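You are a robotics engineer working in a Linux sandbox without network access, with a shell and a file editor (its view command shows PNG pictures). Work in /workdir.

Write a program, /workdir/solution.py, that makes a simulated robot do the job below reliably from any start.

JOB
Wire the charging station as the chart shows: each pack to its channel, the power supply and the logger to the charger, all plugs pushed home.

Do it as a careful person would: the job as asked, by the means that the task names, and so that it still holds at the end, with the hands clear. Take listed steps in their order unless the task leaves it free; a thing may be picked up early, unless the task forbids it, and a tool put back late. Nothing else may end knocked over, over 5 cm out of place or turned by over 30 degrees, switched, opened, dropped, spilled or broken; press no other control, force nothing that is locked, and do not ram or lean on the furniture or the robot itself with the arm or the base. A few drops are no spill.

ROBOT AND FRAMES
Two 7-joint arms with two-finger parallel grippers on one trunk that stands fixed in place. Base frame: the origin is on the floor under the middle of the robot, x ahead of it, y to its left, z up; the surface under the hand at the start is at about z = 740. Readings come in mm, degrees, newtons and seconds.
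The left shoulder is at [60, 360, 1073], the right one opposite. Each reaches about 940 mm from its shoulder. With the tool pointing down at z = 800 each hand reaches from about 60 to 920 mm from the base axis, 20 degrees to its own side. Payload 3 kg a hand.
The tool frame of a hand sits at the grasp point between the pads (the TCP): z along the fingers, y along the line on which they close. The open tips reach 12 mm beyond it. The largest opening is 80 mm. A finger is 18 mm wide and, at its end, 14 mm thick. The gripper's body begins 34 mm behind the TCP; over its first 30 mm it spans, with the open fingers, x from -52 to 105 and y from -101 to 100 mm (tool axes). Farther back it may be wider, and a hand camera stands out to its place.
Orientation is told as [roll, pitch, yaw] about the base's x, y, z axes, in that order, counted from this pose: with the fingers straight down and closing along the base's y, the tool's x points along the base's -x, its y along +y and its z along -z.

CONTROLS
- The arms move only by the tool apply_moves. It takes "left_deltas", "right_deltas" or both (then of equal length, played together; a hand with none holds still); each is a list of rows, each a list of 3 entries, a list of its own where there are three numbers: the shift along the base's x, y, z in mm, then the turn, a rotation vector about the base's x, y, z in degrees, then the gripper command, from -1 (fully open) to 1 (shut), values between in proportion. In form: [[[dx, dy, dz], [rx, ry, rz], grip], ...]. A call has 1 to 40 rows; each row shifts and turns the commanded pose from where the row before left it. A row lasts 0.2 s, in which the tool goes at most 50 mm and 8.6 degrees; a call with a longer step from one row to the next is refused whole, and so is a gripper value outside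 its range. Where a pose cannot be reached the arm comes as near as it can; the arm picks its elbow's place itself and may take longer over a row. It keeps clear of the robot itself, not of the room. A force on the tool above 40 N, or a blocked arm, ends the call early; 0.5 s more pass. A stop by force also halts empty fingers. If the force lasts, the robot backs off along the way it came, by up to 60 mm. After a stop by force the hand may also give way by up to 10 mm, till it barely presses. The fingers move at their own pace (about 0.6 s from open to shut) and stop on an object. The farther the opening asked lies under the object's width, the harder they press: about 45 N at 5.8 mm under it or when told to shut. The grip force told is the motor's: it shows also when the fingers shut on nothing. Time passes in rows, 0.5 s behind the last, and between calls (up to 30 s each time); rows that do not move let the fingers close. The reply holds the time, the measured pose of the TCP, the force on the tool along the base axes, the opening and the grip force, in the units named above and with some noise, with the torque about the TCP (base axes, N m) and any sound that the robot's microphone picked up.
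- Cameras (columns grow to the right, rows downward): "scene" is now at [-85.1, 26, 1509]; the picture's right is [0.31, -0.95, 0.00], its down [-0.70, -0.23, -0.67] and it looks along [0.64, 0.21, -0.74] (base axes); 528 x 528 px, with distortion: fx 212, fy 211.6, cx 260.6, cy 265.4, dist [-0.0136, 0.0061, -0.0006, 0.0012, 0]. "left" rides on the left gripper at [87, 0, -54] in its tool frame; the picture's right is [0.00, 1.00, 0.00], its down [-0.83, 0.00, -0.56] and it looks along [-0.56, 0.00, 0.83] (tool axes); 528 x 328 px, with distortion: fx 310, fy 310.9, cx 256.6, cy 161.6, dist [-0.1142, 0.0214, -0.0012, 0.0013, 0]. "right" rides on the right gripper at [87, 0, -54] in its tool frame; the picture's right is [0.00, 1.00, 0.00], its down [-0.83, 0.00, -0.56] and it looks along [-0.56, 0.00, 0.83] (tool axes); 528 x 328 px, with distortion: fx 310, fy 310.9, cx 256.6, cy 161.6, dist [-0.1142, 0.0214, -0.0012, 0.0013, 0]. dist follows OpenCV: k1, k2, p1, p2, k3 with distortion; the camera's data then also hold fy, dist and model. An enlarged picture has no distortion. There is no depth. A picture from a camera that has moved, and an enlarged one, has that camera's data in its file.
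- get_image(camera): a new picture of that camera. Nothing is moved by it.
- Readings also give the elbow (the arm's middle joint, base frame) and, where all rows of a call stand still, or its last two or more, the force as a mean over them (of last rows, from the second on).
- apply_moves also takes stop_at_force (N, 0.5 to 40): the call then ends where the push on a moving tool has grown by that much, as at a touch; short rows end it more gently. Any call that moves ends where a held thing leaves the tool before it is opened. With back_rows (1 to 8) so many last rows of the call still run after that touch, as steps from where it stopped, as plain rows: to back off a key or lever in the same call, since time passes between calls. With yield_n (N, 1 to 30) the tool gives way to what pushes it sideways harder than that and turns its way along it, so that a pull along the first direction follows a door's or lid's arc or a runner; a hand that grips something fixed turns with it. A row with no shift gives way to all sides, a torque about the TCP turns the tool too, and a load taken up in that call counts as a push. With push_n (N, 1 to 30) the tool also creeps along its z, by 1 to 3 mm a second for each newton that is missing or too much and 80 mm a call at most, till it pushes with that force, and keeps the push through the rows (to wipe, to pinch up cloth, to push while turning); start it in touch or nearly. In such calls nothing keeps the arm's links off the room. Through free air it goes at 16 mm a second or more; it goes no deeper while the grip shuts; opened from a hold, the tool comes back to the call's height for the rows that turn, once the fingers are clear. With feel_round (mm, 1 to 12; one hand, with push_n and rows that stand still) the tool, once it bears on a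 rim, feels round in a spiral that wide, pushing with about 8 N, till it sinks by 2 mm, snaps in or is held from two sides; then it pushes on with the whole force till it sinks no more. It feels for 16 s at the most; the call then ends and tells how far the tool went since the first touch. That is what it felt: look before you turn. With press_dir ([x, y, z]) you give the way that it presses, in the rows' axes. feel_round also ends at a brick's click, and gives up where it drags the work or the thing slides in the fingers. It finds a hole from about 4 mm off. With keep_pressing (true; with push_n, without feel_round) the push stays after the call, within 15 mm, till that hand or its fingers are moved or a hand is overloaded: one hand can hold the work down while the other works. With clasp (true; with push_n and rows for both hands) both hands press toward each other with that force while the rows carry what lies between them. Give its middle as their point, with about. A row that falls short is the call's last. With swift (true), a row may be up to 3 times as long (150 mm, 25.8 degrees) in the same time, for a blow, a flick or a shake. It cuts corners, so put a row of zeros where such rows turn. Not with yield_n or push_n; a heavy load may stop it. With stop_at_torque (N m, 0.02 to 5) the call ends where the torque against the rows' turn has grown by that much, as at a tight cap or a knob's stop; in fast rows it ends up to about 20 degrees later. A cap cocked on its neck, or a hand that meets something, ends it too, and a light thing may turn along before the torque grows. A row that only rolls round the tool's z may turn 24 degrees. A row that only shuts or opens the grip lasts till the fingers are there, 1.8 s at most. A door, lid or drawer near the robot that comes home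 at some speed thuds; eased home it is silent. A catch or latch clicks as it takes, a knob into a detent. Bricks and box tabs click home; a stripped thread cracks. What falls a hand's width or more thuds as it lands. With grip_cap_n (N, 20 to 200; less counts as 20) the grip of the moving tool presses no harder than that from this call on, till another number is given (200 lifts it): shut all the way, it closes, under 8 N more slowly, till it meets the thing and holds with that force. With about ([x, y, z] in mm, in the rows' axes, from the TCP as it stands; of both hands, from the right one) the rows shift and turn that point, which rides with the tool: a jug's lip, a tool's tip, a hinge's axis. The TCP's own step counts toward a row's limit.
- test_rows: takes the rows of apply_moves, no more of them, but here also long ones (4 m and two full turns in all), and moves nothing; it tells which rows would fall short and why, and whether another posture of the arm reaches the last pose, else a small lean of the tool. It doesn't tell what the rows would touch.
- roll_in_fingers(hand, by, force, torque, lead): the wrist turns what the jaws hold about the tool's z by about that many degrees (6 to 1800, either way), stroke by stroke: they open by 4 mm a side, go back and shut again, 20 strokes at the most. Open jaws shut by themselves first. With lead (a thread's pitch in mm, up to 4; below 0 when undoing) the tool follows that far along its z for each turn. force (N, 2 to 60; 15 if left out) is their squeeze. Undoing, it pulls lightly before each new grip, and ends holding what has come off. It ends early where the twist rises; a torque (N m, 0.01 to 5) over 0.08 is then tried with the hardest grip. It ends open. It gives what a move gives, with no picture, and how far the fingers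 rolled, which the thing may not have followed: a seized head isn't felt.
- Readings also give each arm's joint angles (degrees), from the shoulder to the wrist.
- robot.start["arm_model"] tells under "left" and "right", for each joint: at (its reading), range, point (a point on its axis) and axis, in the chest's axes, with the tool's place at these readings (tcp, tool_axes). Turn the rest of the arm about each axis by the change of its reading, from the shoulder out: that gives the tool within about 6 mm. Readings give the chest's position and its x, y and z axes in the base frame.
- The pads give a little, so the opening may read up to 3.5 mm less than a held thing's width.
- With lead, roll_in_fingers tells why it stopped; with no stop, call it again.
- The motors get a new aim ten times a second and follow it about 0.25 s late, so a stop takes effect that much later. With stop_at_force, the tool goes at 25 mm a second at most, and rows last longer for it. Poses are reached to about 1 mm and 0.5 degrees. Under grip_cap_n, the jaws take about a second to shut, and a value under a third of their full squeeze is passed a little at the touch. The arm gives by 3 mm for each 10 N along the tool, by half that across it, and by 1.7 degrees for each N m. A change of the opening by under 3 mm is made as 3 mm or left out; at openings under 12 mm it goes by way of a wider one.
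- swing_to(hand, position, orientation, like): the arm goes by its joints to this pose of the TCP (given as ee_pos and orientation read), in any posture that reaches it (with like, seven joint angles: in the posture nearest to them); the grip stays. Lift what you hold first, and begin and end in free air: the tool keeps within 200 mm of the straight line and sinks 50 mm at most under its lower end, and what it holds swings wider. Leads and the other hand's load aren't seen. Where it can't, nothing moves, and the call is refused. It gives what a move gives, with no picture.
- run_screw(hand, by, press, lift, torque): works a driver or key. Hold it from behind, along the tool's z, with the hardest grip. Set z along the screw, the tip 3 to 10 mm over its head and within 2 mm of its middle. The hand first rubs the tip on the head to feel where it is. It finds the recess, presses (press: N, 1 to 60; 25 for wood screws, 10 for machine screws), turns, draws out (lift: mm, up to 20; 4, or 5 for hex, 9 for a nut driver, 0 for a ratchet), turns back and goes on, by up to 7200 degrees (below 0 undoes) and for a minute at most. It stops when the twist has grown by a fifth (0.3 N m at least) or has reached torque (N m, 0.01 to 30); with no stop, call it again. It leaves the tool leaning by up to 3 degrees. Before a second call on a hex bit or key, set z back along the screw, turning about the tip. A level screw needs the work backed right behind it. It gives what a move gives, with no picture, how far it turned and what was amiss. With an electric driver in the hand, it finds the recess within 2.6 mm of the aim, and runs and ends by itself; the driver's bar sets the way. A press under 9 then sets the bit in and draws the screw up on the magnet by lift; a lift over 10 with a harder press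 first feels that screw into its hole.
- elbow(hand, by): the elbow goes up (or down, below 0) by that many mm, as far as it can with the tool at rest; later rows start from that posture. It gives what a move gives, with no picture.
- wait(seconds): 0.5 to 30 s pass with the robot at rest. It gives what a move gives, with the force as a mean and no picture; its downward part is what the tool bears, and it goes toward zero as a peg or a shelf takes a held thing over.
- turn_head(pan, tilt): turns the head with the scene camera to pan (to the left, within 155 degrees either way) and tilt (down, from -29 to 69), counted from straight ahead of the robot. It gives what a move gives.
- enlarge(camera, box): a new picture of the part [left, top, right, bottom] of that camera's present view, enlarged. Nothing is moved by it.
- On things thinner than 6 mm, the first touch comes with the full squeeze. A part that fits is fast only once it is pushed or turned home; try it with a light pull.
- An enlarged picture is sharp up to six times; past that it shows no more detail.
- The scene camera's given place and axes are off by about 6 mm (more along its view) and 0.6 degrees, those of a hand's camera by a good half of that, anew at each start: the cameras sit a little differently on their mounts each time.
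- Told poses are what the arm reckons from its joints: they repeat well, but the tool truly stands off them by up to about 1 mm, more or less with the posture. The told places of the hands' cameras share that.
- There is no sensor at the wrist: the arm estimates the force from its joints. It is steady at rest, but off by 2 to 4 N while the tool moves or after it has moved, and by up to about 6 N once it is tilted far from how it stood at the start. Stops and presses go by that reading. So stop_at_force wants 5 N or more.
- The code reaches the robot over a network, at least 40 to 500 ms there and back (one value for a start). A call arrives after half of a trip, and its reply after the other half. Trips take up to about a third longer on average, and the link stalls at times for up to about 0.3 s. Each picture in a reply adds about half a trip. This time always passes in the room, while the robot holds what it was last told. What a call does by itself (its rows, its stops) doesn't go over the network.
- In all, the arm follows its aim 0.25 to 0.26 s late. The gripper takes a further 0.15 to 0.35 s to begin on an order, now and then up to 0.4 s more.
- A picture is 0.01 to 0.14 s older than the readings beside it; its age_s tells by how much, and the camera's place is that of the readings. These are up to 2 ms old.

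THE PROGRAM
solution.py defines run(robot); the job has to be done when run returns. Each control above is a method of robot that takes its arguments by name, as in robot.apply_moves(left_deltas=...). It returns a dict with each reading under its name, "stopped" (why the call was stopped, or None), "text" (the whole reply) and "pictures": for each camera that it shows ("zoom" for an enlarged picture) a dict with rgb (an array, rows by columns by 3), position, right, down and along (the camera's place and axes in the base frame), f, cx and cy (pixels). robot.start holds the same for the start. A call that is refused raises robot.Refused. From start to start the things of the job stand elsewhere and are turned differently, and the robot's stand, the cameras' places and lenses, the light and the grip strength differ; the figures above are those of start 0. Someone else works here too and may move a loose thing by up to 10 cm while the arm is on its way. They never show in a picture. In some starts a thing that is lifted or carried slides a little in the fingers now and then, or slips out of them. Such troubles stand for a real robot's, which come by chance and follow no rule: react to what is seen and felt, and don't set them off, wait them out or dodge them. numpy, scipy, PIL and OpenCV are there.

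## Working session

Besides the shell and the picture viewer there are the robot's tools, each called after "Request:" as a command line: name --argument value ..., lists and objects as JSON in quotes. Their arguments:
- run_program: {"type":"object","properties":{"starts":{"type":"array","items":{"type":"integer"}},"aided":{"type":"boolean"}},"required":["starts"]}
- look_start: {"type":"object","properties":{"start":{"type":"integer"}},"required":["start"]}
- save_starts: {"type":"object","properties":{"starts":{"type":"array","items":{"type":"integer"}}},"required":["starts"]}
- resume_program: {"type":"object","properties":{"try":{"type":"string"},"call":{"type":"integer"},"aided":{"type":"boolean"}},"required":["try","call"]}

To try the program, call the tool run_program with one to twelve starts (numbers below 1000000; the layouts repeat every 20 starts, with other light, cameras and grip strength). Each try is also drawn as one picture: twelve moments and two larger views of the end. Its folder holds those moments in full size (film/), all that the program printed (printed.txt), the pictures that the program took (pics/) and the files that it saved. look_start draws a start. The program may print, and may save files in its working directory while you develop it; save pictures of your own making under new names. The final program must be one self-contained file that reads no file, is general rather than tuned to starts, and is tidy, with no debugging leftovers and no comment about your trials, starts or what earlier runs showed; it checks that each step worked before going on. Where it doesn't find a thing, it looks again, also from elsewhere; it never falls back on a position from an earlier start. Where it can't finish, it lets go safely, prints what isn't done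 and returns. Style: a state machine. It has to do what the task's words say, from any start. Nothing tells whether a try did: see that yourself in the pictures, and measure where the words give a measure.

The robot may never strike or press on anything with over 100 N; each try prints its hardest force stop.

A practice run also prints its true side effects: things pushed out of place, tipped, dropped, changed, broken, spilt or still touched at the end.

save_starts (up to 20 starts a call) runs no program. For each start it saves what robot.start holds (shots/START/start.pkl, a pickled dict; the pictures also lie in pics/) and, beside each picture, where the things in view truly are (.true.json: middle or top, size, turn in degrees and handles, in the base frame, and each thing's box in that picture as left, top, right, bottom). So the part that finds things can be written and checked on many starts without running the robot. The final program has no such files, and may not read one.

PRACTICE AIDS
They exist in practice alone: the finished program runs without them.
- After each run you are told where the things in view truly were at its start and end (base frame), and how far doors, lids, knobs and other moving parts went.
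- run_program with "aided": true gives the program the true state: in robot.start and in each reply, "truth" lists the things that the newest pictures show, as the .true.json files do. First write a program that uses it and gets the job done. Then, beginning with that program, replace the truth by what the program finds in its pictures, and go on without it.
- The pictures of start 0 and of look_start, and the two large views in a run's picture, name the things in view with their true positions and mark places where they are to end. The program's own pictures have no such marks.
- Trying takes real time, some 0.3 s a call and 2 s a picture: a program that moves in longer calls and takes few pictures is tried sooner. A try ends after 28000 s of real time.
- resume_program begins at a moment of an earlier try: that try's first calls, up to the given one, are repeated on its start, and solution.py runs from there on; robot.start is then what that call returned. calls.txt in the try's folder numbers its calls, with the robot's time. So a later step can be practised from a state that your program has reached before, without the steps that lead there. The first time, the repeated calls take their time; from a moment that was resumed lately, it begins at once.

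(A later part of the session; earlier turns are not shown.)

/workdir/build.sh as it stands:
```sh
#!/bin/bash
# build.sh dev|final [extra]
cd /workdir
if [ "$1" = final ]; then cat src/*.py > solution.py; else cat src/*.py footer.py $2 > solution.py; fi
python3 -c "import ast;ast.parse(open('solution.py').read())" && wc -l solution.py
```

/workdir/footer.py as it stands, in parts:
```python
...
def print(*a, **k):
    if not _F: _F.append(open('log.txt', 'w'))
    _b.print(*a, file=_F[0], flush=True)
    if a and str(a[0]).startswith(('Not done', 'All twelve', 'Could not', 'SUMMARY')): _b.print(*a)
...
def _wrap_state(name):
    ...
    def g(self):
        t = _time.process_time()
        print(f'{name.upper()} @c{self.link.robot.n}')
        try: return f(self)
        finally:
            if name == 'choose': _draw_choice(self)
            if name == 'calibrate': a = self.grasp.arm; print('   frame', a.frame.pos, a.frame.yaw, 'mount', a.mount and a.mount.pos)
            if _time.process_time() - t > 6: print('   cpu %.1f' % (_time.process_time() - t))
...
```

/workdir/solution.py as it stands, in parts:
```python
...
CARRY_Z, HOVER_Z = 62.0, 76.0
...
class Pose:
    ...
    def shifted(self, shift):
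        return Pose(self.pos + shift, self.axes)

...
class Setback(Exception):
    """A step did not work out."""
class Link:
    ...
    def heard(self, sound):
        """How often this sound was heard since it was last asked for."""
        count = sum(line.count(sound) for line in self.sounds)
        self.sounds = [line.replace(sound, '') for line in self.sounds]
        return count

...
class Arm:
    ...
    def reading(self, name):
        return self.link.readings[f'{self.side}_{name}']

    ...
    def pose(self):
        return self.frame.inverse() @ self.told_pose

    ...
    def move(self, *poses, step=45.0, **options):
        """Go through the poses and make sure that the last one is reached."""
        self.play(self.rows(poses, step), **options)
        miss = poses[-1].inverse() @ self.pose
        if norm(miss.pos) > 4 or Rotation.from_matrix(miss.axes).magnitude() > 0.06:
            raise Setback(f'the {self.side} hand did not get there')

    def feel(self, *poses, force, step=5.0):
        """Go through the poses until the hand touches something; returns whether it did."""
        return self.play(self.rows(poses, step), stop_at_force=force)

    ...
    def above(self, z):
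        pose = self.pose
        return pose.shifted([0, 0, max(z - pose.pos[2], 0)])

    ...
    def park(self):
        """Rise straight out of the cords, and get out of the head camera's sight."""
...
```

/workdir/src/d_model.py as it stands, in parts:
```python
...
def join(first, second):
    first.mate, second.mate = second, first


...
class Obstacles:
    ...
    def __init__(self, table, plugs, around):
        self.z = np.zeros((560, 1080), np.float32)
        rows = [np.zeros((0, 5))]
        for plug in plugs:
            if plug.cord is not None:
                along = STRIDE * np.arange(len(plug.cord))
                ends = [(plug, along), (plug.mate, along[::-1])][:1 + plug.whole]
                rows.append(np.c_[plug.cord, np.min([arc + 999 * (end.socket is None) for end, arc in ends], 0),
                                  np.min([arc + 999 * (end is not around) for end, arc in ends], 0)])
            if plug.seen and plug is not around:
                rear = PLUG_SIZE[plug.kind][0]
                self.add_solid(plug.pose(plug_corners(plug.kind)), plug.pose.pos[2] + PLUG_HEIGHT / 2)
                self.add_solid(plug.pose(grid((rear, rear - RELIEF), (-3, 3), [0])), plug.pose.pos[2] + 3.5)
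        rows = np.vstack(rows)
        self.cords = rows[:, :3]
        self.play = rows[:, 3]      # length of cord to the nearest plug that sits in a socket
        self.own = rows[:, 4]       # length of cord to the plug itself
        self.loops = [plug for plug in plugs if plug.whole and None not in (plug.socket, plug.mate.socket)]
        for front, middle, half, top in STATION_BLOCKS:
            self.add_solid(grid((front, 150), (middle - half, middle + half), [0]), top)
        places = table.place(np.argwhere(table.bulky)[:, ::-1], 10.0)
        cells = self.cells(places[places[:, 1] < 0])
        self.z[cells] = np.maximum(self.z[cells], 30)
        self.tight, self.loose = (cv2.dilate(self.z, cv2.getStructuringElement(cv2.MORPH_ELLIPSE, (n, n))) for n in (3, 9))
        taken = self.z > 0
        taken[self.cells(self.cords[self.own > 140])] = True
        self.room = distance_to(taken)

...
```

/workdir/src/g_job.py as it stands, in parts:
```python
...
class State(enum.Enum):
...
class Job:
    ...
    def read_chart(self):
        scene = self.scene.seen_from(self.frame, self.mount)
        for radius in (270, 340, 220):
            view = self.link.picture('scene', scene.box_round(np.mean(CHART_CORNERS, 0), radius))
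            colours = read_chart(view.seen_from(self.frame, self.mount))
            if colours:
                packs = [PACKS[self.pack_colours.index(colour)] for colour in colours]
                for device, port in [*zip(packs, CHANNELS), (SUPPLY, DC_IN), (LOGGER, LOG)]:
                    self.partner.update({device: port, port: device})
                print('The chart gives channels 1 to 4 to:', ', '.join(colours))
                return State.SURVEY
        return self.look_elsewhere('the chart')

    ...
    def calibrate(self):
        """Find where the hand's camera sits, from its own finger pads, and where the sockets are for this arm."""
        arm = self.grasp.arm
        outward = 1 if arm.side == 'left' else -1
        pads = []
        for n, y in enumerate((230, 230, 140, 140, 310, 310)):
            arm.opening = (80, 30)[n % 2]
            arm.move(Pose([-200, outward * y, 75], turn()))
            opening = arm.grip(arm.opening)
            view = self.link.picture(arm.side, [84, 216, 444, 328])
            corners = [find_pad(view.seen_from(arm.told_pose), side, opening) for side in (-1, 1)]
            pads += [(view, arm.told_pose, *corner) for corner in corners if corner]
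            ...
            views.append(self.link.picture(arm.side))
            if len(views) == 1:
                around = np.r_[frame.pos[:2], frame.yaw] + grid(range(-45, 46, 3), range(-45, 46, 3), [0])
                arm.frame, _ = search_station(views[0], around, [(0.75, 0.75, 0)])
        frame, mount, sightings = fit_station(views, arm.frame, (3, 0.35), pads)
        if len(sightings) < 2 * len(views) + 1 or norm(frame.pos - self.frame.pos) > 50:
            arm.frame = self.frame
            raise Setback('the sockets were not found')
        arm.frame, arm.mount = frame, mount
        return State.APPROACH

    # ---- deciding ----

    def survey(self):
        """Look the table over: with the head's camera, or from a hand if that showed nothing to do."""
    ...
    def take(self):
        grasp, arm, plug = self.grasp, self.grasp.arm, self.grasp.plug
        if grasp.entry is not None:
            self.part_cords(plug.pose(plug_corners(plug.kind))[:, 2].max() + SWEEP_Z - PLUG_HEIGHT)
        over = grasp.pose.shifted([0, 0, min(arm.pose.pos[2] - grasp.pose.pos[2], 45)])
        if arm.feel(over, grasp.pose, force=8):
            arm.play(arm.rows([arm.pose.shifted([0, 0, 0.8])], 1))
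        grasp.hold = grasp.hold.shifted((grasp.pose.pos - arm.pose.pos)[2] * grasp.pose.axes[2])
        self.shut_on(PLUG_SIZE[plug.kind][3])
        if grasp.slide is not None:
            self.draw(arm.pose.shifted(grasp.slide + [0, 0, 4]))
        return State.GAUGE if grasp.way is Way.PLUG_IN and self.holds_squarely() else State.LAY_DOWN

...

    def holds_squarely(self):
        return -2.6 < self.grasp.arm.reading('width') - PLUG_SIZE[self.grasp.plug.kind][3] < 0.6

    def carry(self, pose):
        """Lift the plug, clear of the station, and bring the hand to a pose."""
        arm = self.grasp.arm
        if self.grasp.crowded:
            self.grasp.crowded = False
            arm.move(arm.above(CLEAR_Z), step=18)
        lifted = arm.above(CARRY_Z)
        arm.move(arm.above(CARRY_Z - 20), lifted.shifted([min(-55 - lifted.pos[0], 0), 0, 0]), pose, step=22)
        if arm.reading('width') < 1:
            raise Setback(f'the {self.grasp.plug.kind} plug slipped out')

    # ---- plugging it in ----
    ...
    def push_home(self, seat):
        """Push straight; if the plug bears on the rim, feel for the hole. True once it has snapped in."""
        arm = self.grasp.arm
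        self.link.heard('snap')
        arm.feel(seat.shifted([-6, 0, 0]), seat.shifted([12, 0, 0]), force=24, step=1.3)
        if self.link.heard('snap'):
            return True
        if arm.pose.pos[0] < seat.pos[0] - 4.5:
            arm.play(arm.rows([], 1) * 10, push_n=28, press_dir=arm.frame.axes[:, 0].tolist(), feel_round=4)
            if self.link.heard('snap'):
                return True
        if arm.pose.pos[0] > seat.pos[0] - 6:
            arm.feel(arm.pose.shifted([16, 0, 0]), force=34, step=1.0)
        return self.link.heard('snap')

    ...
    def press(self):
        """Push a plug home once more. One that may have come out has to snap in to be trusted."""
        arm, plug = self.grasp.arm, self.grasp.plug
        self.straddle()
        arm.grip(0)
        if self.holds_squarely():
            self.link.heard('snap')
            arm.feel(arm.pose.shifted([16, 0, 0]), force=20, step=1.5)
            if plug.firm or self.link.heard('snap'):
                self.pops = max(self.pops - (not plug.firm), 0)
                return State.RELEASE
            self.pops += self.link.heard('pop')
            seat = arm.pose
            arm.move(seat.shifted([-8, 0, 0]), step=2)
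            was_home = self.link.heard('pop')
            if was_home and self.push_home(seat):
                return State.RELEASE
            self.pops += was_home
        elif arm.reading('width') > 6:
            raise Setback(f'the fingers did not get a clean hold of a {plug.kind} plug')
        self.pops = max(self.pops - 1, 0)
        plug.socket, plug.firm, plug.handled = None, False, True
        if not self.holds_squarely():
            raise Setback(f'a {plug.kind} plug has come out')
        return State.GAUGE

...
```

View /workdir/tmp/m.png

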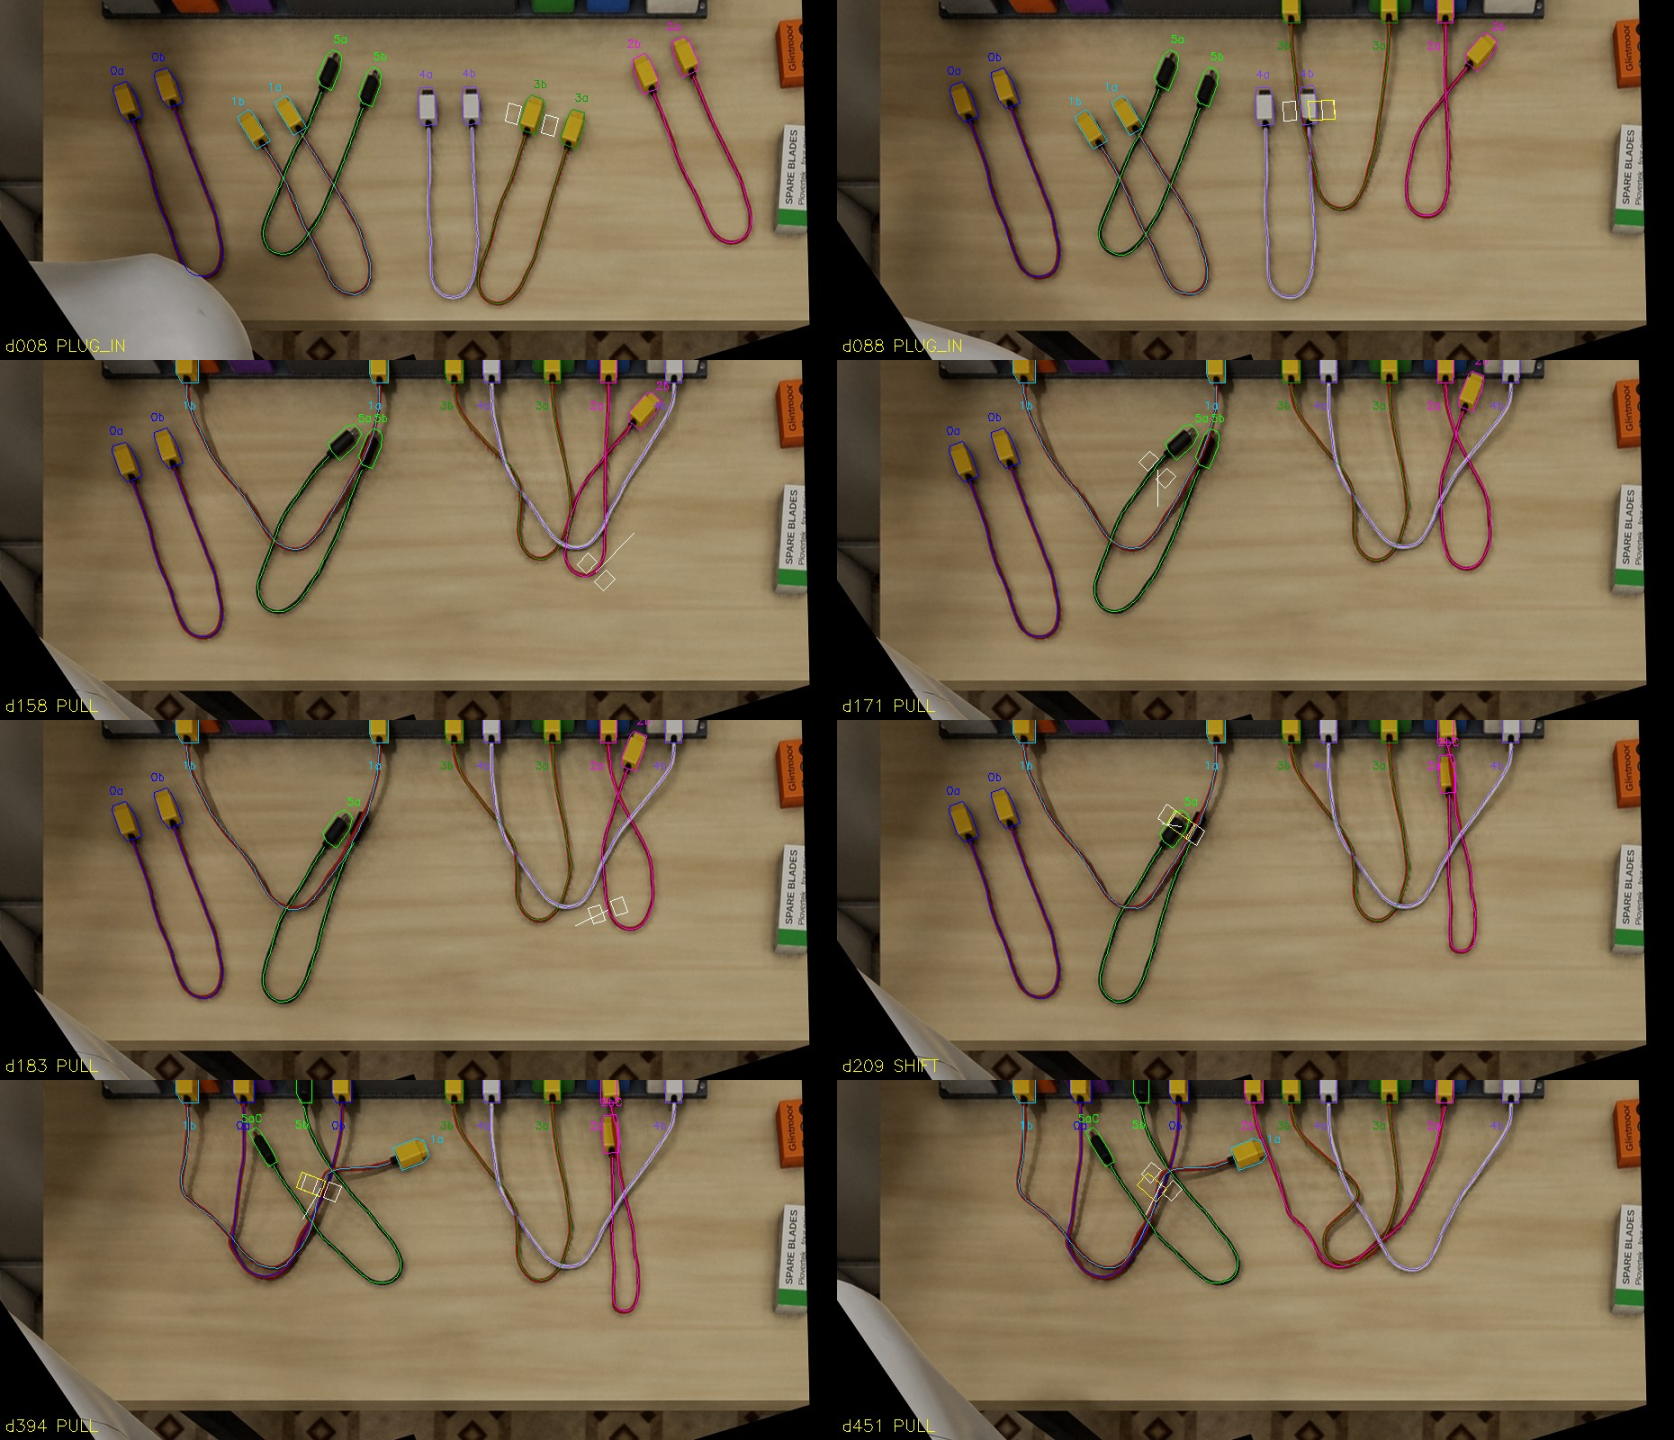

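```bash
cd /workdir; python3 - <<'E'
import re
p='src/g_job.py'; s=open(p).read()
def rep(a,b,n=1):
    global s
    assert s.count(a)==n,(a,s.count(a)); s=s.replace(a,b)
rep("""                print('The chart gives channels 1 to 4 to:', ', '.join(colours))
                return State.SURVEY""","""                print('The chart gives channels 1 to 4 to:', ', '.join(colours))
                return State.CALIBRATE""")
rep("""        arm = self.grasp.arm
        outward = 1""","""        arm = self.grasp.arm if self.grasp else next(arm for arm in self.arms if arm.mount is None)
        outward = 1""")
rep("""        arm.frame, arm.mount = frame, mount
        return State.APPROACH
""","""        arm.frame, arm.mount = frame, mount
        if self.grasp:
            return State.APPROACH
        arm.park()
        return State.SURVEY if all(arm.mount for arm in self.arms) else State.CALIBRATE
""")
rep("""        if arm.feel(over, grasp.pose, force=8):""","""        if arm.feel(over, *(grasp.pose.shifted([0, 0, z]) for z in (4, 3, 2, 1, 0)), force=8):""")
rep("""        arm.move(arm.above(CARRY_Z - 20), lifted.shifted([min(-55 - lifted.pos[0], 0), 0, 0]), pose, step=22)
        if arm.reading('width') < 1:
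            raise Setback(f'the {self.grasp.plug.kind} plug slipped out')
""","""        arm.move(arm.above(CARRY_Z - 20), lifted.shifted([min(-55 - lifted.pos[0], 0), 0, 0]), pose, step=22)
        self.check_hold()
""")
rep("""    def holds_squarely(self):""","""    def check_hold(self):
        if self.grasp.arm.reading('width') < 1:
            raise Setback(f'the {self.grasp.plug.kind} plug slipped out')

    def holds_squarely(self):""")
rep("""        if arm.reading('width') < 1:
            raise Setback(f'the {plug.kind} plug slipped out')
        if self.push_home""","""        self.check_hold()
        if self.push_home""")
rep("""        arm.feel(seat.shifted([-6, 0, 0]), seat.shifted([12, 0, 0]), force=24, step=1.3)
        if self.link.heard('snap'):
            return True
        if arm.pose""","""        arm.feel(seat.shifted([-6, 0, 0]), seat.shifted([20, 0, 0]), force=24, step=1.3)
        if self.link.heard('snap'):
            return True
        self.check_hold()
        if arm.pose""")
rep("""        if arm.pose.pos[0] > seat.pos[0] - 6:
            arm.feel(arm.pose.shifted([16, 0, 0]), force=34, step=1.0)""","""        self.check_hold()
        if arm.pose.pos[0] > seat.pos[0] - 6:
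            arm.feel(arm.pose.shifted([30, 0, 0]), force=32, step=1.0)""")
rep("arm.feel(arm.pose.shifted([16, 0, 0]), force=20, step=1.5)","arm.feel(arm.pose.shifted([24, 0, 0]), force=20, step=1.5)")
open(p,'w').write(s)
p='src/d_model.py'; s=open(p).read()
rep("if plug.seen and plug is not around:","if plug.cord is not None and plug is not around:")
open(p,'w').write(s)
p='footer.py'; s=open(p).read()
rep("if name == 'calibrate': a = self.grasp.arm; print('   frame', a.frame.pos, a.frame.yaw, 'mount', a.mount and a.mount.pos)","if name == 'calibrate': print('   frames', [(a.frame.pos, round(a.frame.yaw, 2), a.mount and a.mount.pos) for a in self.arms])")
open(p,'w').write(s)
E
sed -n '/^class Obstacles/,/rows = np.vstack/p' src/d_model.py; ./build.sh dev; cp solution.py old/sol_017.py
```

```text
class Obstacles:
    """What is on the table around one plug: solid things as heights on a grid of 1 mm, cords as points."""
    CORNER = np.array([-400, -540])

    def __init__(self, table, plugs, around):
        self.z = np.zeros((560, 1080), np.float32)
        rows = [np.zeros((0, 5))]
        for plug in plugs:
            if plug.cord is not None:
                along = STRIDE * np.arange(len(plug.cord))
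                ends = [(plug, along), (plug.mate, along[::-1])][:1 + plug.whole]
                rows.append(np.c_[plug.cord, np.min([arc + 999 * (end.socket is None) for end, arc in ends], 0),
                                  np.min([arc + 999 * (end is not around) for end, arc in ends], 0)])
            if plug.cord is not None and plug is not around:
                rear = PLUG_SIZE[plug.kind][0]
                self.add_solid(plug.pose(plug_corners(plug.kind)), plug.pose.pos[2] + PLUG_HEIGHT / 2)
                self.add_solid(plug.pose(grid((rear, rear - RELIEF), (-3, 3), [0])), plug.pose.pos[2] + 3.5)
        rows = np.vstack(rows)
2004 solution.py
```

Request:
run_program --starts '[61,62,63,64,65,66,67,68,70,71,72,73]'

```text
start 61: the program ran to its end; ended at 865 s after 403 calls; force stops 0; side effects: none; picture: runs/017_start61/film.png
truly, at the start (base frame, mm): black power lead middle [603.0, 318.0, 745.0]; black power plug middle [722.0, 285.0, 746.0], turned -116.0 degrees; black power plug middle [699.0, 241.0, 746.0], turned -118.0 degrees; red charging lead middle [543.0, 491.0, 743.0]; yellow charging plug middle [666.0, 484.0, 746.0], turned -104.0 degrees; yellow charging plug middle [654.0, 438.0, 746.0], turned -104.0 degrees; red charging lead middle [643.0, 313.0, 743.0]; yellow charging plug middle [749.0, 375.0, 746.0], turned -71.0 degrees; yellow charging plug middle [764.0, 329.0, 746.0], turned -70.0 degrees; red charging lead middle [584.0, 32.0, 743.0]; yellow charging plug middle [706.0, 28.0, 746.0], turned -103.0 degrees; yellow charging plug middle [696.0, -19.0, 746.0], turned -103.0 degrees; red charging lead middle [615.0, -128.0, 743.0]; yellow charging plug middle [731.0, -90.0, 746.0], turned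 -83.0 degrees; yellow charging plug middle [737.0, -138.0, 746.0], turned -83.0 degrees; white data lead middle [657.0, 143.0, 743.0]
truly, at the end (base frame, mm): black power lead middle [712.0, 345.0, 765.0]; black power plug middle [792.0, 470.0, 772.0], turned 90.0 degrees; black power plug middle [792.0, 275.0, 772.0], turned -89.0 degrees; red charging lead middle [674.0, 299.0, 779.0]; yellow charging plug middle [791.0, 340.0, 772.0], turned -90.0 degrees; yellow charging plug middle [791.0, 235.0, 772.0], turned -90.0 degrees; red charging lead middle [699.0, 327.0, 769.0]; yellow charging plug middle [791.0, 400.0, 772.0], turned -90.0 degrees; yellow charging plug middle [791.0, 195.0, 772.0], turned -90.0 degrees; red charging lead middle [683.0, 51.0, 757.0]; yellow charging plug middle [791.0, 155.0, 772.0], turned -90.0 degrees; yellow charging plug middle [791.0, -50.0, 772.0], turned -90.0 degrees; red charging lead middle [673.0, 67.0, 756.0]; yellow charging plug middle [791.0, 115.0, 772.0], turned -90.0 degrees; yellow charging plug middle [791.0, 10.0, 772.0], turned -90.0 degrees; white data lead middle [682.0, -24.0, 754.0]
truly, parts that move: teal mailer left front ear turns from 90 (shut) to 0 (open) degrees: -0 at the start, -0 to -0 on the way, -0 at the end; teal mailer front wall turns from 90 (shut) to 0 (open) degrees: 0 at the start, 0 to 0 on the way, 0 at the end
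All twelve plugs are home.

start 62: the program ran to its end; ended at 714 s after 372 calls; force stops 0; side effects: none; picture: runs/017_start62/film.png
truly, at the start (base frame, mm): black power lead middle [470.0, 127.0, 743.0]; black power plug middle [573.0, 195.0, 746.0], turned -68.0 degrees; black power plug middle [591.0, 150.0, 746.0], turned -68.0 degrees; red charging lead middle [483.0, 373.0, 743.0]; yellow charging plug middle [604.0, 396.0, 746.0], turned -91.0 degrees; yellow charging plug middle [603.0, 348.0, 746.0], turned -91.0 degrees; red charging lead middle [521.0, 249.0, 743.0]; yellow charging plug middle [631.0, 306.0, 746.0], turned -74.0 degrees; yellow charging plug middle [644.0, 260.0, 746.0], turned -74.0 degrees; red charging lead middle [452.0, -8.0, 745.0]; yellow charging plug middle [578.0, -4.0, 746.0], turned -98.0 degrees; yellow charging plug middle [565.0, -51.0, 746.0], turned -95.0 degrees; red charging lead middle [508.0, -152.0, 743.0]; yellow charging plug middle [630.0, -133.0, 746.0], turned -92.0 degrees; yellow charging plug middle [628.0, -181.0, 746.0], turned -92.0 degrees; white data lead middle [531.0, -16.0, 743.0]
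truly, at the end (base frame, mm): black power lead middle [581.0, 324.0, 757.0]; black power plug middle [692.0, 225.0, 772.0], turned -90.0 degrees; red charging lead middle [582.0, 249.0, 756.0]; yellow charging plug middle [691.0, 350.0, 772.0], turned -90.0 degrees; yellow charging plug middle [691.0, 145.0, 772.0], turned -90.0 degrees; red charging lead middle [574.0, 246.0, 754.0]; yellow charging plug middle [691.0, 290.0, 772.0], turned -90.0 degrees; yellow charging plug middle [691.0, 185.0, 772.0], turned -90.0 degrees; red charging lead middle [582.0, -1.0, 756.0]; yellow charging plug middle [691.0, 105.0, 772.0], turned -90.0 degrees; yellow charging plug middle [691.0, -100.0, 772.0], turned -90.0 degrees; red charging lead middle [577.0, -9.0, 758.0]; yellow charging plug middle [691.0, 65.0, 772.0], turned -90.0 degrees; yellow charging plug middle [691.0, -40.0, 772.0], turned -90.0 degrees; white data lead middle [584.0, -52.0, 758.0]; white data plug middle [692.0, 25.0, 772.0], turned -90.0 degrees
All twelve plugs are home.

start 63: the program ran to its end; ended at 920 s after 435 calls; force stops 2, the hardest at 40 N; side effects: none; picture: runs/017_start63/film.png
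truly, at the start (base frame, mm): black power lead middle [589.0, 189.0, 743.0]; black power plug middle [701.0, 244.0, 746.0], turned -80.0 degrees; black power plug middle [709.0, 197.0, 746.0], turned -80.0 degrees; red charging lead middle [527.0, 465.0, 743.0]; yellow charging plug middle [649.0, 448.0, 746.0], turned -109.0 degrees; yellow charging plug middle [633.0, 403.0, 746.0], turned -109.0 degrees; red charging lead middle [502.0, 262.0, 743.0]; yellow charging plug middle [624.0, 280.0, 746.0], turned -93.0 degrees; yellow charging plug middle [621.0, 232.0, 746.0], turned -93.0 degrees; red charging lead middle [489.0, -50.0, 743.0]; yellow charging plug middle [604.0, -8.0, 746.0], turned -81.0 degrees; yellow charging plug middle [611.0, -55.0, 746.0], turned -81.0 degrees; red charging lead middle [587.0, -102.0, 743.0]; yellow charging plug middle [713.0, -107.0, 746.0], turned -119.0 degrees; yellow charging plug middle [689.0, -149.0, 746.0], turned -119.0 degrees; white data lead middle [520.0, 73.0, 743.0]
truly, at the end (base frame, mm): black power lead middle [640.0, 299.0, 762.0]; black power plug middle [742.0, 420.0, 772.0], turned -90.0 degrees; black power plug middle [742.0, 225.0, 772.0], turned -91.0 degrees; red charging lead middle [623.0, 236.0, 756.0]; yellow charging plug middle [741.0, 290.0, 772.0], turned -90.0 degrees; yellow charging plug middle [741.0, 185.0, 772.0], turned -90.0 degrees; red charging lead middle [633.0, 256.0, 756.0]; yellow charging plug middle [741.0, 350.0, 772.0], turned -90.0 degrees; yellow charging plug middle [741.0, 145.0, 772.0], turned -90.0 degrees; red charging lead middle [623.0, 11.0, 755.0]; yellow charging plug middle [741.0, 65.0, 772.0], turned -90.0 degrees; yellow charging plug middle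 [741.0, -40.0, 773.0], turned -90.0 degrees; red charging lead middle [633.0, -7.0, 758.0]; yellow charging plug middle [741.0, 105.0, 772.0], turned -90.0 degrees; yellow charging plug middle [741.0, -100.0, 772.0], turned -90.0 degrees; white data lead middle [631.0, -74.0, 756.0]
All twelve plugs are home.

start 64: the program ran to its end; ended at 733 s after 373 calls; force stops 0; side effects: none; picture: runs/017_start64/film.png
truly, at the start (base frame, mm): black power lead middle [481.0, 204.0, 743.0]; black power plug middle [597.0, 165.0, 746.0], turned -114.0 degrees; black power plug middle [575.0, 122.0, 746.0], turned -117.0 degrees; red charging lead middle [507.0, 438.0, 743.0]; yellow charging plug middle [630.0, 443.0, 746.0], turned -99.0 degrees; yellow charging plug middle [623.0, 396.0, 746.0], turned -99.0 degrees; red charging lead middle [548.0, 221.0, 744.0]; yellow charging plug middle [651.0, 288.0, 746.0], turned -69.0 degrees; yellow charging plug middle [667.0, 243.0, 746.0], turned -67.0 degrees; red charging lead middle [548.0, -15.0, 743.0]; yellow charging plug middle [671.0, -15.0, 746.0], turned -101.0 degrees; yellow charging plug middle [661.0, -62.0, 746.0], turned -101.0 degrees; red charging lead middle [445.0, -174.0, 743.0]; yellow charging plug middle [552.0, -115.0, 746.0], turned -72.0 degrees; yellow charging plug middle [567.0, -160.0, 746.0], turned -72.0 degrees; white data lead middle [516.0, 117.0, 743.0]
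truly, at the end (base frame, mm): black power lead middle [584.0, 309.0, 755.0]; black power plug middle [692.0, 225.0, 772.0], turned -90.0 degrees; red charging lead middle [590.0, 261.0, 758.0]; yellow charging plug middle [691.0, 350.0, 772.0], turned -90.0 degrees; yellow charging plug middle [691.0, 145.0, 772.0], turned -90.0 degrees; red charging lead middle [579.0, 260.0, 755.0]; yellow charging plug middle [691.0, 290.0, 772.0], turned -90.0 degrees; yellow charging plug middle [691.0, 185.0, 772.0], turned -90.0 degrees; red charging lead middle [594.0, -17.0, 758.0]; yellow charging plug middle [691.0, 105.0, 772.0], turned -90.0 degrees; yellow charging plug middle [691.0, -100.0, 772.0], turned -90.0 degrees; red charging lead middle [573.0, 14.0, 758.0]; yellow charging plug middle [691.0, 65.0, 772.0], turned -90.0 degrees; yellow charging plug middle [691.0, -39.0, 772.0], turned -90.0 degrees; white data lead middle [580.0, -71.0, 755.0]; white data plug middle [691.0, 25.0, 772.0], turned -90.0 degrees
All twelve plugs are home.

start 65: the program ran to its end; ended at 678 s after 341 calls; force stops 0; side effects: none; picture: runs/017_start65/film.png
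truly, at the start (base frame, mm): black power lead middle [366.0, 95.0, 743.0]; black power plug middle [486.0, 126.0, 746.0], turned -89.0 degrees; black power plug middle [487.0, 81.0, 746.0], turned -88.0 degrees; red charging lead middle [364.0, 317.0, 743.0]; yellow charging plug middle [458.0, 397.0, 746.0], turned -61.0 degrees; yellow charging plug middle [481.0, 355.0, 746.0], turned -61.0 degrees; red charging lead middle [458.0, 200.0, 743.0]; yellow charging plug middle [560.0, 268.0, 746.0], turned -67.0 degrees; yellow charging plug middle [578.0, 223.0, 746.0], turned -67.0 degrees; red charging lead middle [358.0, -22.0, 743.0]; yellow charging plug middle [481.0, -25.0, 746.0], turned -102.0 degrees; yellow charging plug middle [471.0, -72.0, 746.0], turned -102.0 degrees; red charging lead middle [455.0, -119.0, 743.0]; yellow charging plug middle [577.0, -133.0, 746.0], turned -107.0 degrees; yellow charging plug middle [562.0, -178.0, 746.0], turned -107.0 degrees; white data lead middle [449.0, 75.0, 743.0]
truly, at the end (base frame, mm): black power lead middle [480.0, 322.0, 757.0]; black power plug middle [592.0, 225.0, 772.0], turned -90.0 degrees; red charging lead middle [482.0, 247.0, 757.0]; yellow charging plug middle [591.0, 350.0, 772.0], turned -90.0 degrees; yellow charging plug middle [591.0, 145.0, 772.0], turned -90.0 degrees; red charging lead middle [474.0, 242.0, 754.0]; yellow charging plug middle [591.0, 290.0, 772.0], turned -90.0 degrees; yellow charging plug middle [591.0, 185.0, 772.0], turned -90.0 degrees; red charging lead middle [473.0, 9.0, 755.0]; yellow charging plug middle [591.0, 65.0, 772.0], turned -90.0 degrees; yellow charging plug middle [591.0, -40.0, 772.0], turned -90.0 degrees; red charging lead middle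 [487.0, -10.0, 759.0]; yellow charging plug middle [591.0, 105.0, 772.0], turned -90.0 degrees; yellow charging plug middle [591.0, -100.0, 772.0], turned -90.0 degrees; white data lead middle [483.0, -58.0, 759.0]; white data plug middle [591.0, 25.0, 772.0], turned -90.0 degrees
All twelve plugs are home.

start 66: the program crashed; ended at 1931 s after 900 calls; force stops 0; side effects: charge lead4 a is still touched; picture: runs/017_start66/film.png
truly, at the start (base frame, mm): black power lead middle [504.0, 250.0, 749.0]; black power plug middle [620.0, 282.0, 746.0], turned -87.0 degrees; black power plug middle [622.0, 232.0, 746.0], turned -88.0 degrees; red charging lead middle [435.0, 344.0, 744.0]; yellow charging plug middle [531.0, 420.0, 746.0], turned -62.0 degrees; yellow charging plug middle [554.0, 377.0, 746.0], turned -65.0 degrees; red charging lead middle [439.0, 274.0, 743.0]; yellow charging plug middle [560.0, 281.0, 746.0], turned -97.0 degrees; yellow charging plug middle [558.0, 235.0, 746.0], turned -97.0 degrees; red charging lead middle [514.0, -69.0, 744.0]; yellow charging plug middle [612.0, 4.0, 746.0], turned -68.0 degrees; yellow charging plug middle [630.0, -40.0, 746.0], turned -68.0 degrees; red charging lead middle [414.0, -32.0, 743.0]; yellow charging plug middle [536.0, -41.0, 746.0], turned -106.0 degrees; yellow charging plug middle [524.0, -87.0, 746.0], turned -106.0 degrees; white data lead middle [439.0, 130.0, 743.0]
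truly, at the end (base frame, mm): black power lead middle [534.0, 327.0, 762.0]; black power plug middle [642.0, 225.0, 772.0], turned -90.0 degrees; red charging lead middle [532.0, 246.0, 756.0]; yellow charging plug middle [641.0, 350.0, 772.0], turned -90.0 degrees; yellow charging plug middle [641.0, 145.0, 772.0], turned -90.0 degrees; red charging lead middle [525.0, 250.0, 754.0]; yellow charging plug middle [641.0, 290.0, 772.0], turned -90.0 degrees; yellow charging plug middle [641.0, 185.0, 772.0], turned -90.0 degrees; red charging lead middle [540.0, -22.0, 762.0]; yellow charging plug middle [641.0, 105.0, 772.0], turned -89.0 degrees; yellow charging plug middle [641.0, -100.0, 772.0], turned -91.0 degrees; red charging lead middle [542.0, -31.0, 758.0]; yellow charging plug middle [641.0, 65.0, 772.0], turned -90.0 degrees; yellow charging plug middle [641.0, -40.0, 773.0], turned -90.0 degrees; white data lead middle [466.0, -203.0, 754.0]; white data plug middle [413.0, -101.0, 749.0], turned 70.0 degrees
Traceback (most recent call last):
  File "solution.py", line 1990, in run
    _EXTRA(job) if '_EXTRA' in globals() else job.run()
                                              ~~~~~~~^^
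  File "solution.py", line 1471, in run
    state = getattr(self, state.name.lower())()
  File "solution.py", line 1934, in g
    try: return f(self)
                ~^^^^^^
  File "solution.py", line 1765, in release
    arm.grip(PLUG_SIZE[plug.kind][3] + 8)
    ~~~~~~~~^^^^^^^^^^^^^^^^^^^^^^^^^^^^^
  File "solution.py", line 1393, in grip
    self.play(self.rows([], 1) * 2)
    ~~~~~~~~~^^^^^^^^^^^^^^^^^^^^^^
  File "solution.py", line 1375, in play
    if self.link.call('apply_moves', **{f'{self.side}_deltas': rows[first:first + 40]}, **options)['stopped']:
       ~~~~~~~~~~~~~~^^^^^^^^^^^^^^^^^^^^^^^^^^^^^^^^^^^^^^^^^^^^^^^^^^^^^^^^^^^^^^^^^^^^^^^^^^^^^
  File "solution.py", line 1315, in call
    reply = getattr(self.robot, control)(**arguments)
  File "solution.py", line 1908, in call
    if s.n > 900: raise RuntimeError('call limit')
                  ^^^^^^^^^^^^^^^^^^^^^^^^^^^^^^^^
RuntimeError: call limit

start 67: the program ran to its end; ended at 913 s after 402 calls; force stops 0; side effects: none; picture: runs/017_start67/film.png
truly, at the start (base frame, mm): black power lead middle [503.0, 149.0, 743.0]; black power plug middle [624.0, 175.0, 746.0], turned -89.0 degrees; black power plug middle [625.0, 127.0, 746.0], turned -89.0 degrees; red charging lead middle [498.0, 364.0, 743.0]; yellow charging plug middle [615.0, 404.0, 746.0], turned -85.0 degrees; yellow charging plug middle [620.0, 355.0, 746.0], turned -84.0 degrees; red charging lead middle [561.0, 325.0, 744.0]; yellow charging plug middle [677.0, 285.0, 746.0], turned -121.0 degrees; yellow charging plug middle [652.0, 243.0, 746.0], turned -121.0 degrees; red charging lead middle [452.0, -19.0, 743.0]; yellow charging plug middle [575.0, -15.0, 746.0], turned -100.0 degrees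; yellow charging plug middle [567.0, -63.0, 746.0], turned -100.0 degrees; red charging lead middle [516.0, -147.0, 743.0]; yellow charging plug middle [631.0, -102.0, 746.0], turned -80.0 degrees; yellow charging plug middle [639.0, -149.0, 746.0], turned -80.0 degrees; white data lead middle [567.0, 9.0, 743.0]
truly, at the end (base frame, mm): black power lead middle [585.0, 302.0, 757.0]; black power plug middle [692.0, 420.0, 772.0], turned -90.0 degrees; black power plug middle [692.0, 225.0, 771.0], turned -90.0 degrees; red charging lead middle [584.0, 259.0, 757.0]; yellow charging plug middle [691.0, 350.0, 772.0], turned -90.0 degrees; yellow charging plug middle [691.0, 145.0, 772.0], turned -90.0 degrees; red charging lead middle [577.0, 233.0, 756.0]; yellow charging plug middle [691.0, 290.0, 772.0], turned -90.0 degrees; yellow charging plug middle [691.0, 185.0, 772.0], turned -90.0 degrees; red charging lead middle [576.0, 31.0, 757.0]; yellow charging plug middle [691.0, 105.0, 772.0], turned -90.0 degrees; yellow charging plug middle [691.0, -40.0, 772.0], turned -90.0 degrees; red charging lead middle [577.0, -15.0, 757.0]; yellow charging plug middle [691.0, 65.0, 772.0], turned -90.0 degrees; yellow charging plug middle [691.0, -100.0, 772.0], turned -90.0 degrees; white data lead middle [585.0, -58.0, 758.0]
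All twelve plugs are home.

start 68: the program ran to its end; ended at 745 s after 374 calls; force stops 0; side effects: none; picture: runs/017_start68/film.png
truly, at the start (base frame, mm): black power lead middle [422.0, 186.0, 743.0]; black power plug middle [540.0, 223.0, 746.0], turned -84.0 degrees; black power plug middle [545.0, 175.0, 746.0], turned -84.0 degrees; red charging lead middle [344.0, 403.0, 743.0]; yellow charging plug middle [465.0, 425.0, 746.0], turned -91.0 degrees; yellow charging plug middle [464.0, 377.0, 746.0], turned -91.0 degrees; red charging lead middle [379.0, 322.0, 743.0]; yellow charging plug middle [501.0, 333.0, 746.0], turned -96.0 degrees; yellow charging plug middle [496.0, 285.0, 746.0], turned -96.0 degrees; red charging lead middle [422.0, -81.0, 743.0]; yellow charging plug middle [522.0, -16.0, 746.0], turned -73.0 degrees; yellow charging plug middle [546.0, -59.0, 746.0], turned -69.0 degrees; red charging lead middle [401.0, -142.0, 744.0]; yellow charging plug middle [519.0, -131.0, 746.0], turned -96.0 degrees; yellow charging plug middle [522.0, -159.0, 746.0], turned -88.0 degrees; white data lead middle [354.0, 121.0, 743.0]
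truly, at the end (base frame, mm): black power lead middle [491.0, 310.0, 755.0]; black power plug middle [592.0, 225.0, 772.0], turned -90.0 degrees; red charging lead middle [473.0, 235.0, 756.0]; yellow charging plug middle [591.0, 290.0, 772.0], turned -90.0 degrees; yellow charging plug middle [591.0, 185.0, 772.0], turned -90.0 degrees; red charging lead middle [483.0, 255.0, 756.0]; yellow charging plug middle [591.0, 350.0, 772.0], turned -90.0 degrees; yellow charging plug middle [591.0, 145.0, 772.0], turned -90.0 degrees; red charging lead middle [485.0, -10.0, 756.0]; yellow charging plug middle [591.0, 105.0, 772.0], turned -90.0 degrees; yellow charging plug middle [591.0, -100.0, 772.0], turned -90.0 degrees; red charging lead middle [473.0, 15.0, 758.0]; yellow charging plug middle [591.0, 65.0, 772.0], turned -90.0 degrees; yellow charging plug middle [591.0, -40.0, 772.0], turned -90.0 degrees; white data lead middle [485.0, -53.0, 757.0]; white data plug middle [591.0, 25.0, 772.0], turned -90.0 degrees
All twelve plugs are home.

start 70: the program ran to its end; ended at 1141 s after 580 calls; force stops 0; side effects: none; picture: runs/017_start70/film.png
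truly, at the start (base frame, mm): black power lead middle [490.0, 165.0, 744.0]; black power plug middle [619.0, 167.0, 746.0], turned -99.0 degrees; black power plug middle [599.0, 115.0, 746.0], turned -101.0 degrees; red charging lead middle [484.0, 337.0, 743.0]; yellow charging plug middle [586.0, 405.0, 746.0], turned -67.0 degrees; yellow charging plug middle [605.0, 361.0, 746.0], turned -67.0 degrees; red charging lead middle [554.0, 328.0, 746.0]; yellow charging plug middle [665.0, 371.0, 746.0], turned -79.0 degrees; yellow charging plug middle [674.0, 323.0, 746.0], turned -79.0 degrees; red charging lead middle [444.0, 39.0, 743.0]; yellow charging plug middle [564.0, 62.0, 746.0], turned -90.0 degrees; yellow charging plug middle [564.0, 14.0, 746.0], turned -90.0 degrees; red charging lead middle [555.0, -49.0, 743.0]; yellow charging plug middle [670.0, -6.0, 746.0], turned -80.0 degrees; yellow charging plug middle [678.0, -53.0, 746.0], turned -80.0 degrees; white data lead middle [567.0, 186.0, 743.0]
truly, at the end (base frame, mm): black power lead middle [586.0, 299.0, 757.0]; black power plug middle [692.0, 225.0, 772.0], turned -89.0 degrees; red charging lead middle [584.0, 257.0, 759.0]; yellow charging plug middle [691.0, 350.0, 772.0], turned -90.0 degrees; yellow charging plug middle [691.0, 145.0, 772.0], turned -90.0 degrees; red charging lead middle [578.0, 259.0, 758.0]; yellow charging plug middle [691.0, 290.0, 772.0], turned -90.0 degrees; yellow charging plug middle [691.0, 185.0, 772.0], turned -90.0 degrees; red charging lead middle [585.0, -19.0, 757.0]; yellow charging plug middle [691.0, 65.0, 772.0], turned -90.0 degrees; yellow charging plug middle [691.0, -40.0, 771.0], turned -90.0 degrees; red charging lead middle [582.0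, 6.0, 757.0]; yellow charging plug middle [691.0, 105.0, 772.0], turned -90.0 degrees; yellow charging plug middle [691.0, -100.0, 772.0], turned -90.0 degrees; white data lead middle [582.0, -61.0, 756.0]; white data plug middle [691.0, 25.0, 771.0], turned -90.0 degrees
All twelve plugs are home.

start 71: the program ran to its end; ended at 956 s after 399 calls; force stops 0; side effects: none; picture: runs/017_start71/film.png
truly, at the start (base frame, mm): black power lead middle [528.0, 183.0, 743.0]; black power plug middle [651.0, 172.0, 746.0], turned -106.0 degrees; black power plug middle [637.0, 126.0, 746.0], turned -106.0 degrees; red charging lead middle [506.0, 436.0, 743.0]; yellow charging plug middle [628.0, 429.0, 746.0], turned -105.0 degrees; yellow charging plug middle [616.0, 382.0, 746.0], turned -105.0 degrees; red charging lead middle [592.0, 267.0, 743.0]; yellow charging plug middle [702.0, 321.0, 746.0], turned -75.0 degrees; yellow charging plug middle [714.0, 275.0, 746.0], turned -75.0 degrees; red charging lead middle [504.0, 54.0, 743.0]; yellow charging plug middle [622.0, 19.0, 746.0], turned -117.0 degrees; yellow charging plug middle [599.0, -24.0, 746.0], turned -118.0 degrees; red charging lead middle [542.0, -102.0, 743.0]; yellow charging plug middle [656.0, -148.0, 746.0], turned -123.0 degrees; yellow charging plug middle [629.0, -188.0, 746.0], turned -123.0 degrees; white data lead middle [608.0, 84.0, 743.0]
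truly, at the end (base frame, mm): black power lead middle [630.0, 322.0, 756.0]; red charging lead middle [631.0, 247.0, 758.0]; yellow charging plug middle [741.0, 145.0, 772.0], turned -90.0 degrees; red charging lead middle [623.0, 237.0, 754.0]; yellow charging plug middle [741.0, 290.0, 772.0], turned -90.0 degrees; yellow charging plug middle [741.0, 185.0, 772.0], turned -90.0 degrees; red charging lead middle [634.0, 24.0, 754.0]; yellow charging plug middle [741.0, 65.0, 772.0], turned -90.0 degrees; yellow charging plug middle [741.0, -39.0, 771.0], turned -90.0 degrees; red charging lead middle [632.0, -5.0, 758.0]; yellow charging plug middle [741.0, 105.0, 772.0], turned -90.0 degrees; yellow charging plug middle [741.0, -100.0, 771.0], turned -90.0 degrees; white data lead middle [642.0, -43.0, 758.0]; white data plug middle [741.0, 25.0, 772.0], turned -90.0 degrees; white data plug middle [742.0, -170.0, 772.0], turned -90.0 degrees; teal mailer left front ear middle [487.0, -481.0, 741.0], turned to -0.0 degrees (shut 90.0, open 0.0)
truly, parts that move: teal mailer left front ear turns from 90 (shut) to 0 (open) degrees: -0 at the start, -0 to -0 on the way, -0 at the end; teal mailer left inner wall turns from 90 (shut) to 0 (open) degrees: 0 at the start, 0 to 0 on the way, 0 at the end; teal mailer left wall top turns from 90 (shut) to 0 (open) degrees: 0 at the start, 0 to 0 on the way, 0 at the end
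All twelve plugs are home.

start 72: the program ran to its end; ended at 818 s after 417 calls; force stops 0; side effects: none; picture: runs/017_start72/film.png
truly, at the start (base frame, mm): black power lead middle [608.0, 252.0, 743.0]; black power plug middle [731.0, 245.0, 746.0], turned -104.0 degrees; black power plug middle [719.0, 198.0, 746.0], turned -104.0 degrees; red charging lead middle [545.0, 472.0, 743.0]; yellow charging plug middle [662.0, 512.0, 746.0], turned -82.0 degrees; yellow charging plug middle [668.0, 464.0, 746.0], turned -82.0 degrees; red charging lead middle [488.0, 315.0, 743.0]; yellow charging plug middle [607.0, 348.0, 746.0], turned -86.0 degrees; yellow charging plug middle [610.0, 300.0, 746.0], turned -87.0 degrees; red charging lead middle [548.0, -66.0, 743.0]; yellow charging plug middle [640.0, 17.0, 746.0], turned -59.0 degrees; yellow charging plug middle [665.0, -26.0, 746.0], turned -60.0 degrees; red charging lead middle [599.0, 16.0, 743.0]; yellow charging plug middle [716.0, 53.0, 746.0], turned -84.0 degrees; yellow charging plug middle [722.0, 5.0, 746.0], turned -84.0 degrees; white data lead middle [504.0, 153.0, 743.0]
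truly, at the end (base frame, mm): black power lead middle [675.0, 365.0, 767.0]; black power plug middle [742.0, 275.0, 772.0], turned 90.0 degrees; red charging lead middle [624.0, 300.0, 756.0]; yellow charging plug middle [741.0, 340.0, 772.0], turned -90.0 degrees; yellow charging plug middle [741.0, 235.0, 772.0], turned -90.0 degrees; red charging lead middle [632.0, 297.0, 755.0]; yellow charging plug middle [741.0, 400.0, 772.0], turned -90.0 degrees; yellow charging plug middle [741.0, 195.0, 772.0], turned -90.0 degrees; red charging lead middle [632.0, 54.0, 757.0]; yellow charging plug middle [741.0, 155.0, 772.0], turned -90.0 degrees; yellow charging plug middle [741.0, -50.0, 772.0], turned -90.0 degrees; red charging lead middle [624.0, 61.0, 752.0]; yellow charging plug middle [741.0, 115.0, 772.0], turned -90.0 degrees; yellow charging plug middle [741.0, 10.0, 771.0], turned -90.0 degrees; white data lead middle [700.0, -49.0, 768.0]; white data plug middle [741.0, 75.0, 772.0], turned -90.0 degrees
All twelve plugs are home.

start 73: the program ran to its end; ended at 992 s after 494 calls; force stops 0; side effects: none; picture: runs/017_start73/film.png
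truly, at the start (base frame, mm): black power lead middle [458.0, 194.0, 743.0]; black power plug middle [578.0, 226.0, 746.0], turned -86.0 degrees; black power plug middle [581.0, 178.0, 746.0], turned -86.0 degrees; red charging lead middle [405.0, 368.0, 743.0]; yellow charging plug middle [526.0, 394.0, 746.0], turned -89.0 degrees; yellow charging plug middle [526.0, 346.0, 746.0], turned -89.0 degrees; red charging lead middle [468.0, 310.0, 743.0]; yellow charging plug middle [587.0, 337.0, 746.0], turned -89.0 degrees; yellow charging plug middle [589.0, 289.0, 746.0], turned -89.0 degrees; red charging lead middle [413.0, -12.0, 743.0]; yellow charging plug middle [536.0, -24.0, 746.0], turned -107.0 degrees; yellow charging plug middle [522.0, -70.0, 746.0], turned -107.0 degrees; red charging lead middle [471.0, -135.0, 743.0]; yellow charging plug middle [588.0, -98.0, 746.0], turned -84.0 degrees; yellow charging plug middle [593.0, -146.0, 746.0], turned -84.0 degrees; white data lead middle [494.0, 14.0, 743.0]
truly, at the end (base frame, mm): black power lead middle [542.0, 298.0, 762.0]; black power plug middle [642.0, 225.0, 772.0], turned -90.0 degrees; red charging lead middle [532.0, 253.0, 758.0]; yellow charging plug middle [641.0, 145.0, 772.0], turned -90.0 degrees; red charging lead middle [523.0, 236.0, 754.0]; yellow charging plug middle [641.0, 185.0, 772.0], turned -90.0 degrees; red charging lead middle [524.0, 7.0, 753.0]; yellow charging plug middle [641.0, 65.0, 772.0], turned -90.0 degrees; yellow charging plug middle [641.0, -40.0, 771.0], turned -90.0 degrees; red charging lead middle [533.0, 0.0, 757.0]; yellow charging plug middle [641.0, 105.0, 772.0], turned -90.0 degrees; yellow charging plug middle [641.0, -100.0, 772.0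], turned -90.0 degrees; white data lead middle [550.0, -65.0, 762.0]; white data plug middle [641.0, -170.0, 773.0], turned -90.0 degrees; white data plug middle [641.0, 25.0, 772.0], turned -90.0 degrees; teal mailer left inner wall middle [469.0, -408.0, 741.0], turned to 0.0 degrees (shut 90.0, open 0.0)
truly, parts that move: teal mailer left inner wall turns from 90 (shut) to 0 (open) degrees: 0 at the start, 0 to 0 on the way, 0 at the end
All twelve plugs are home.
```

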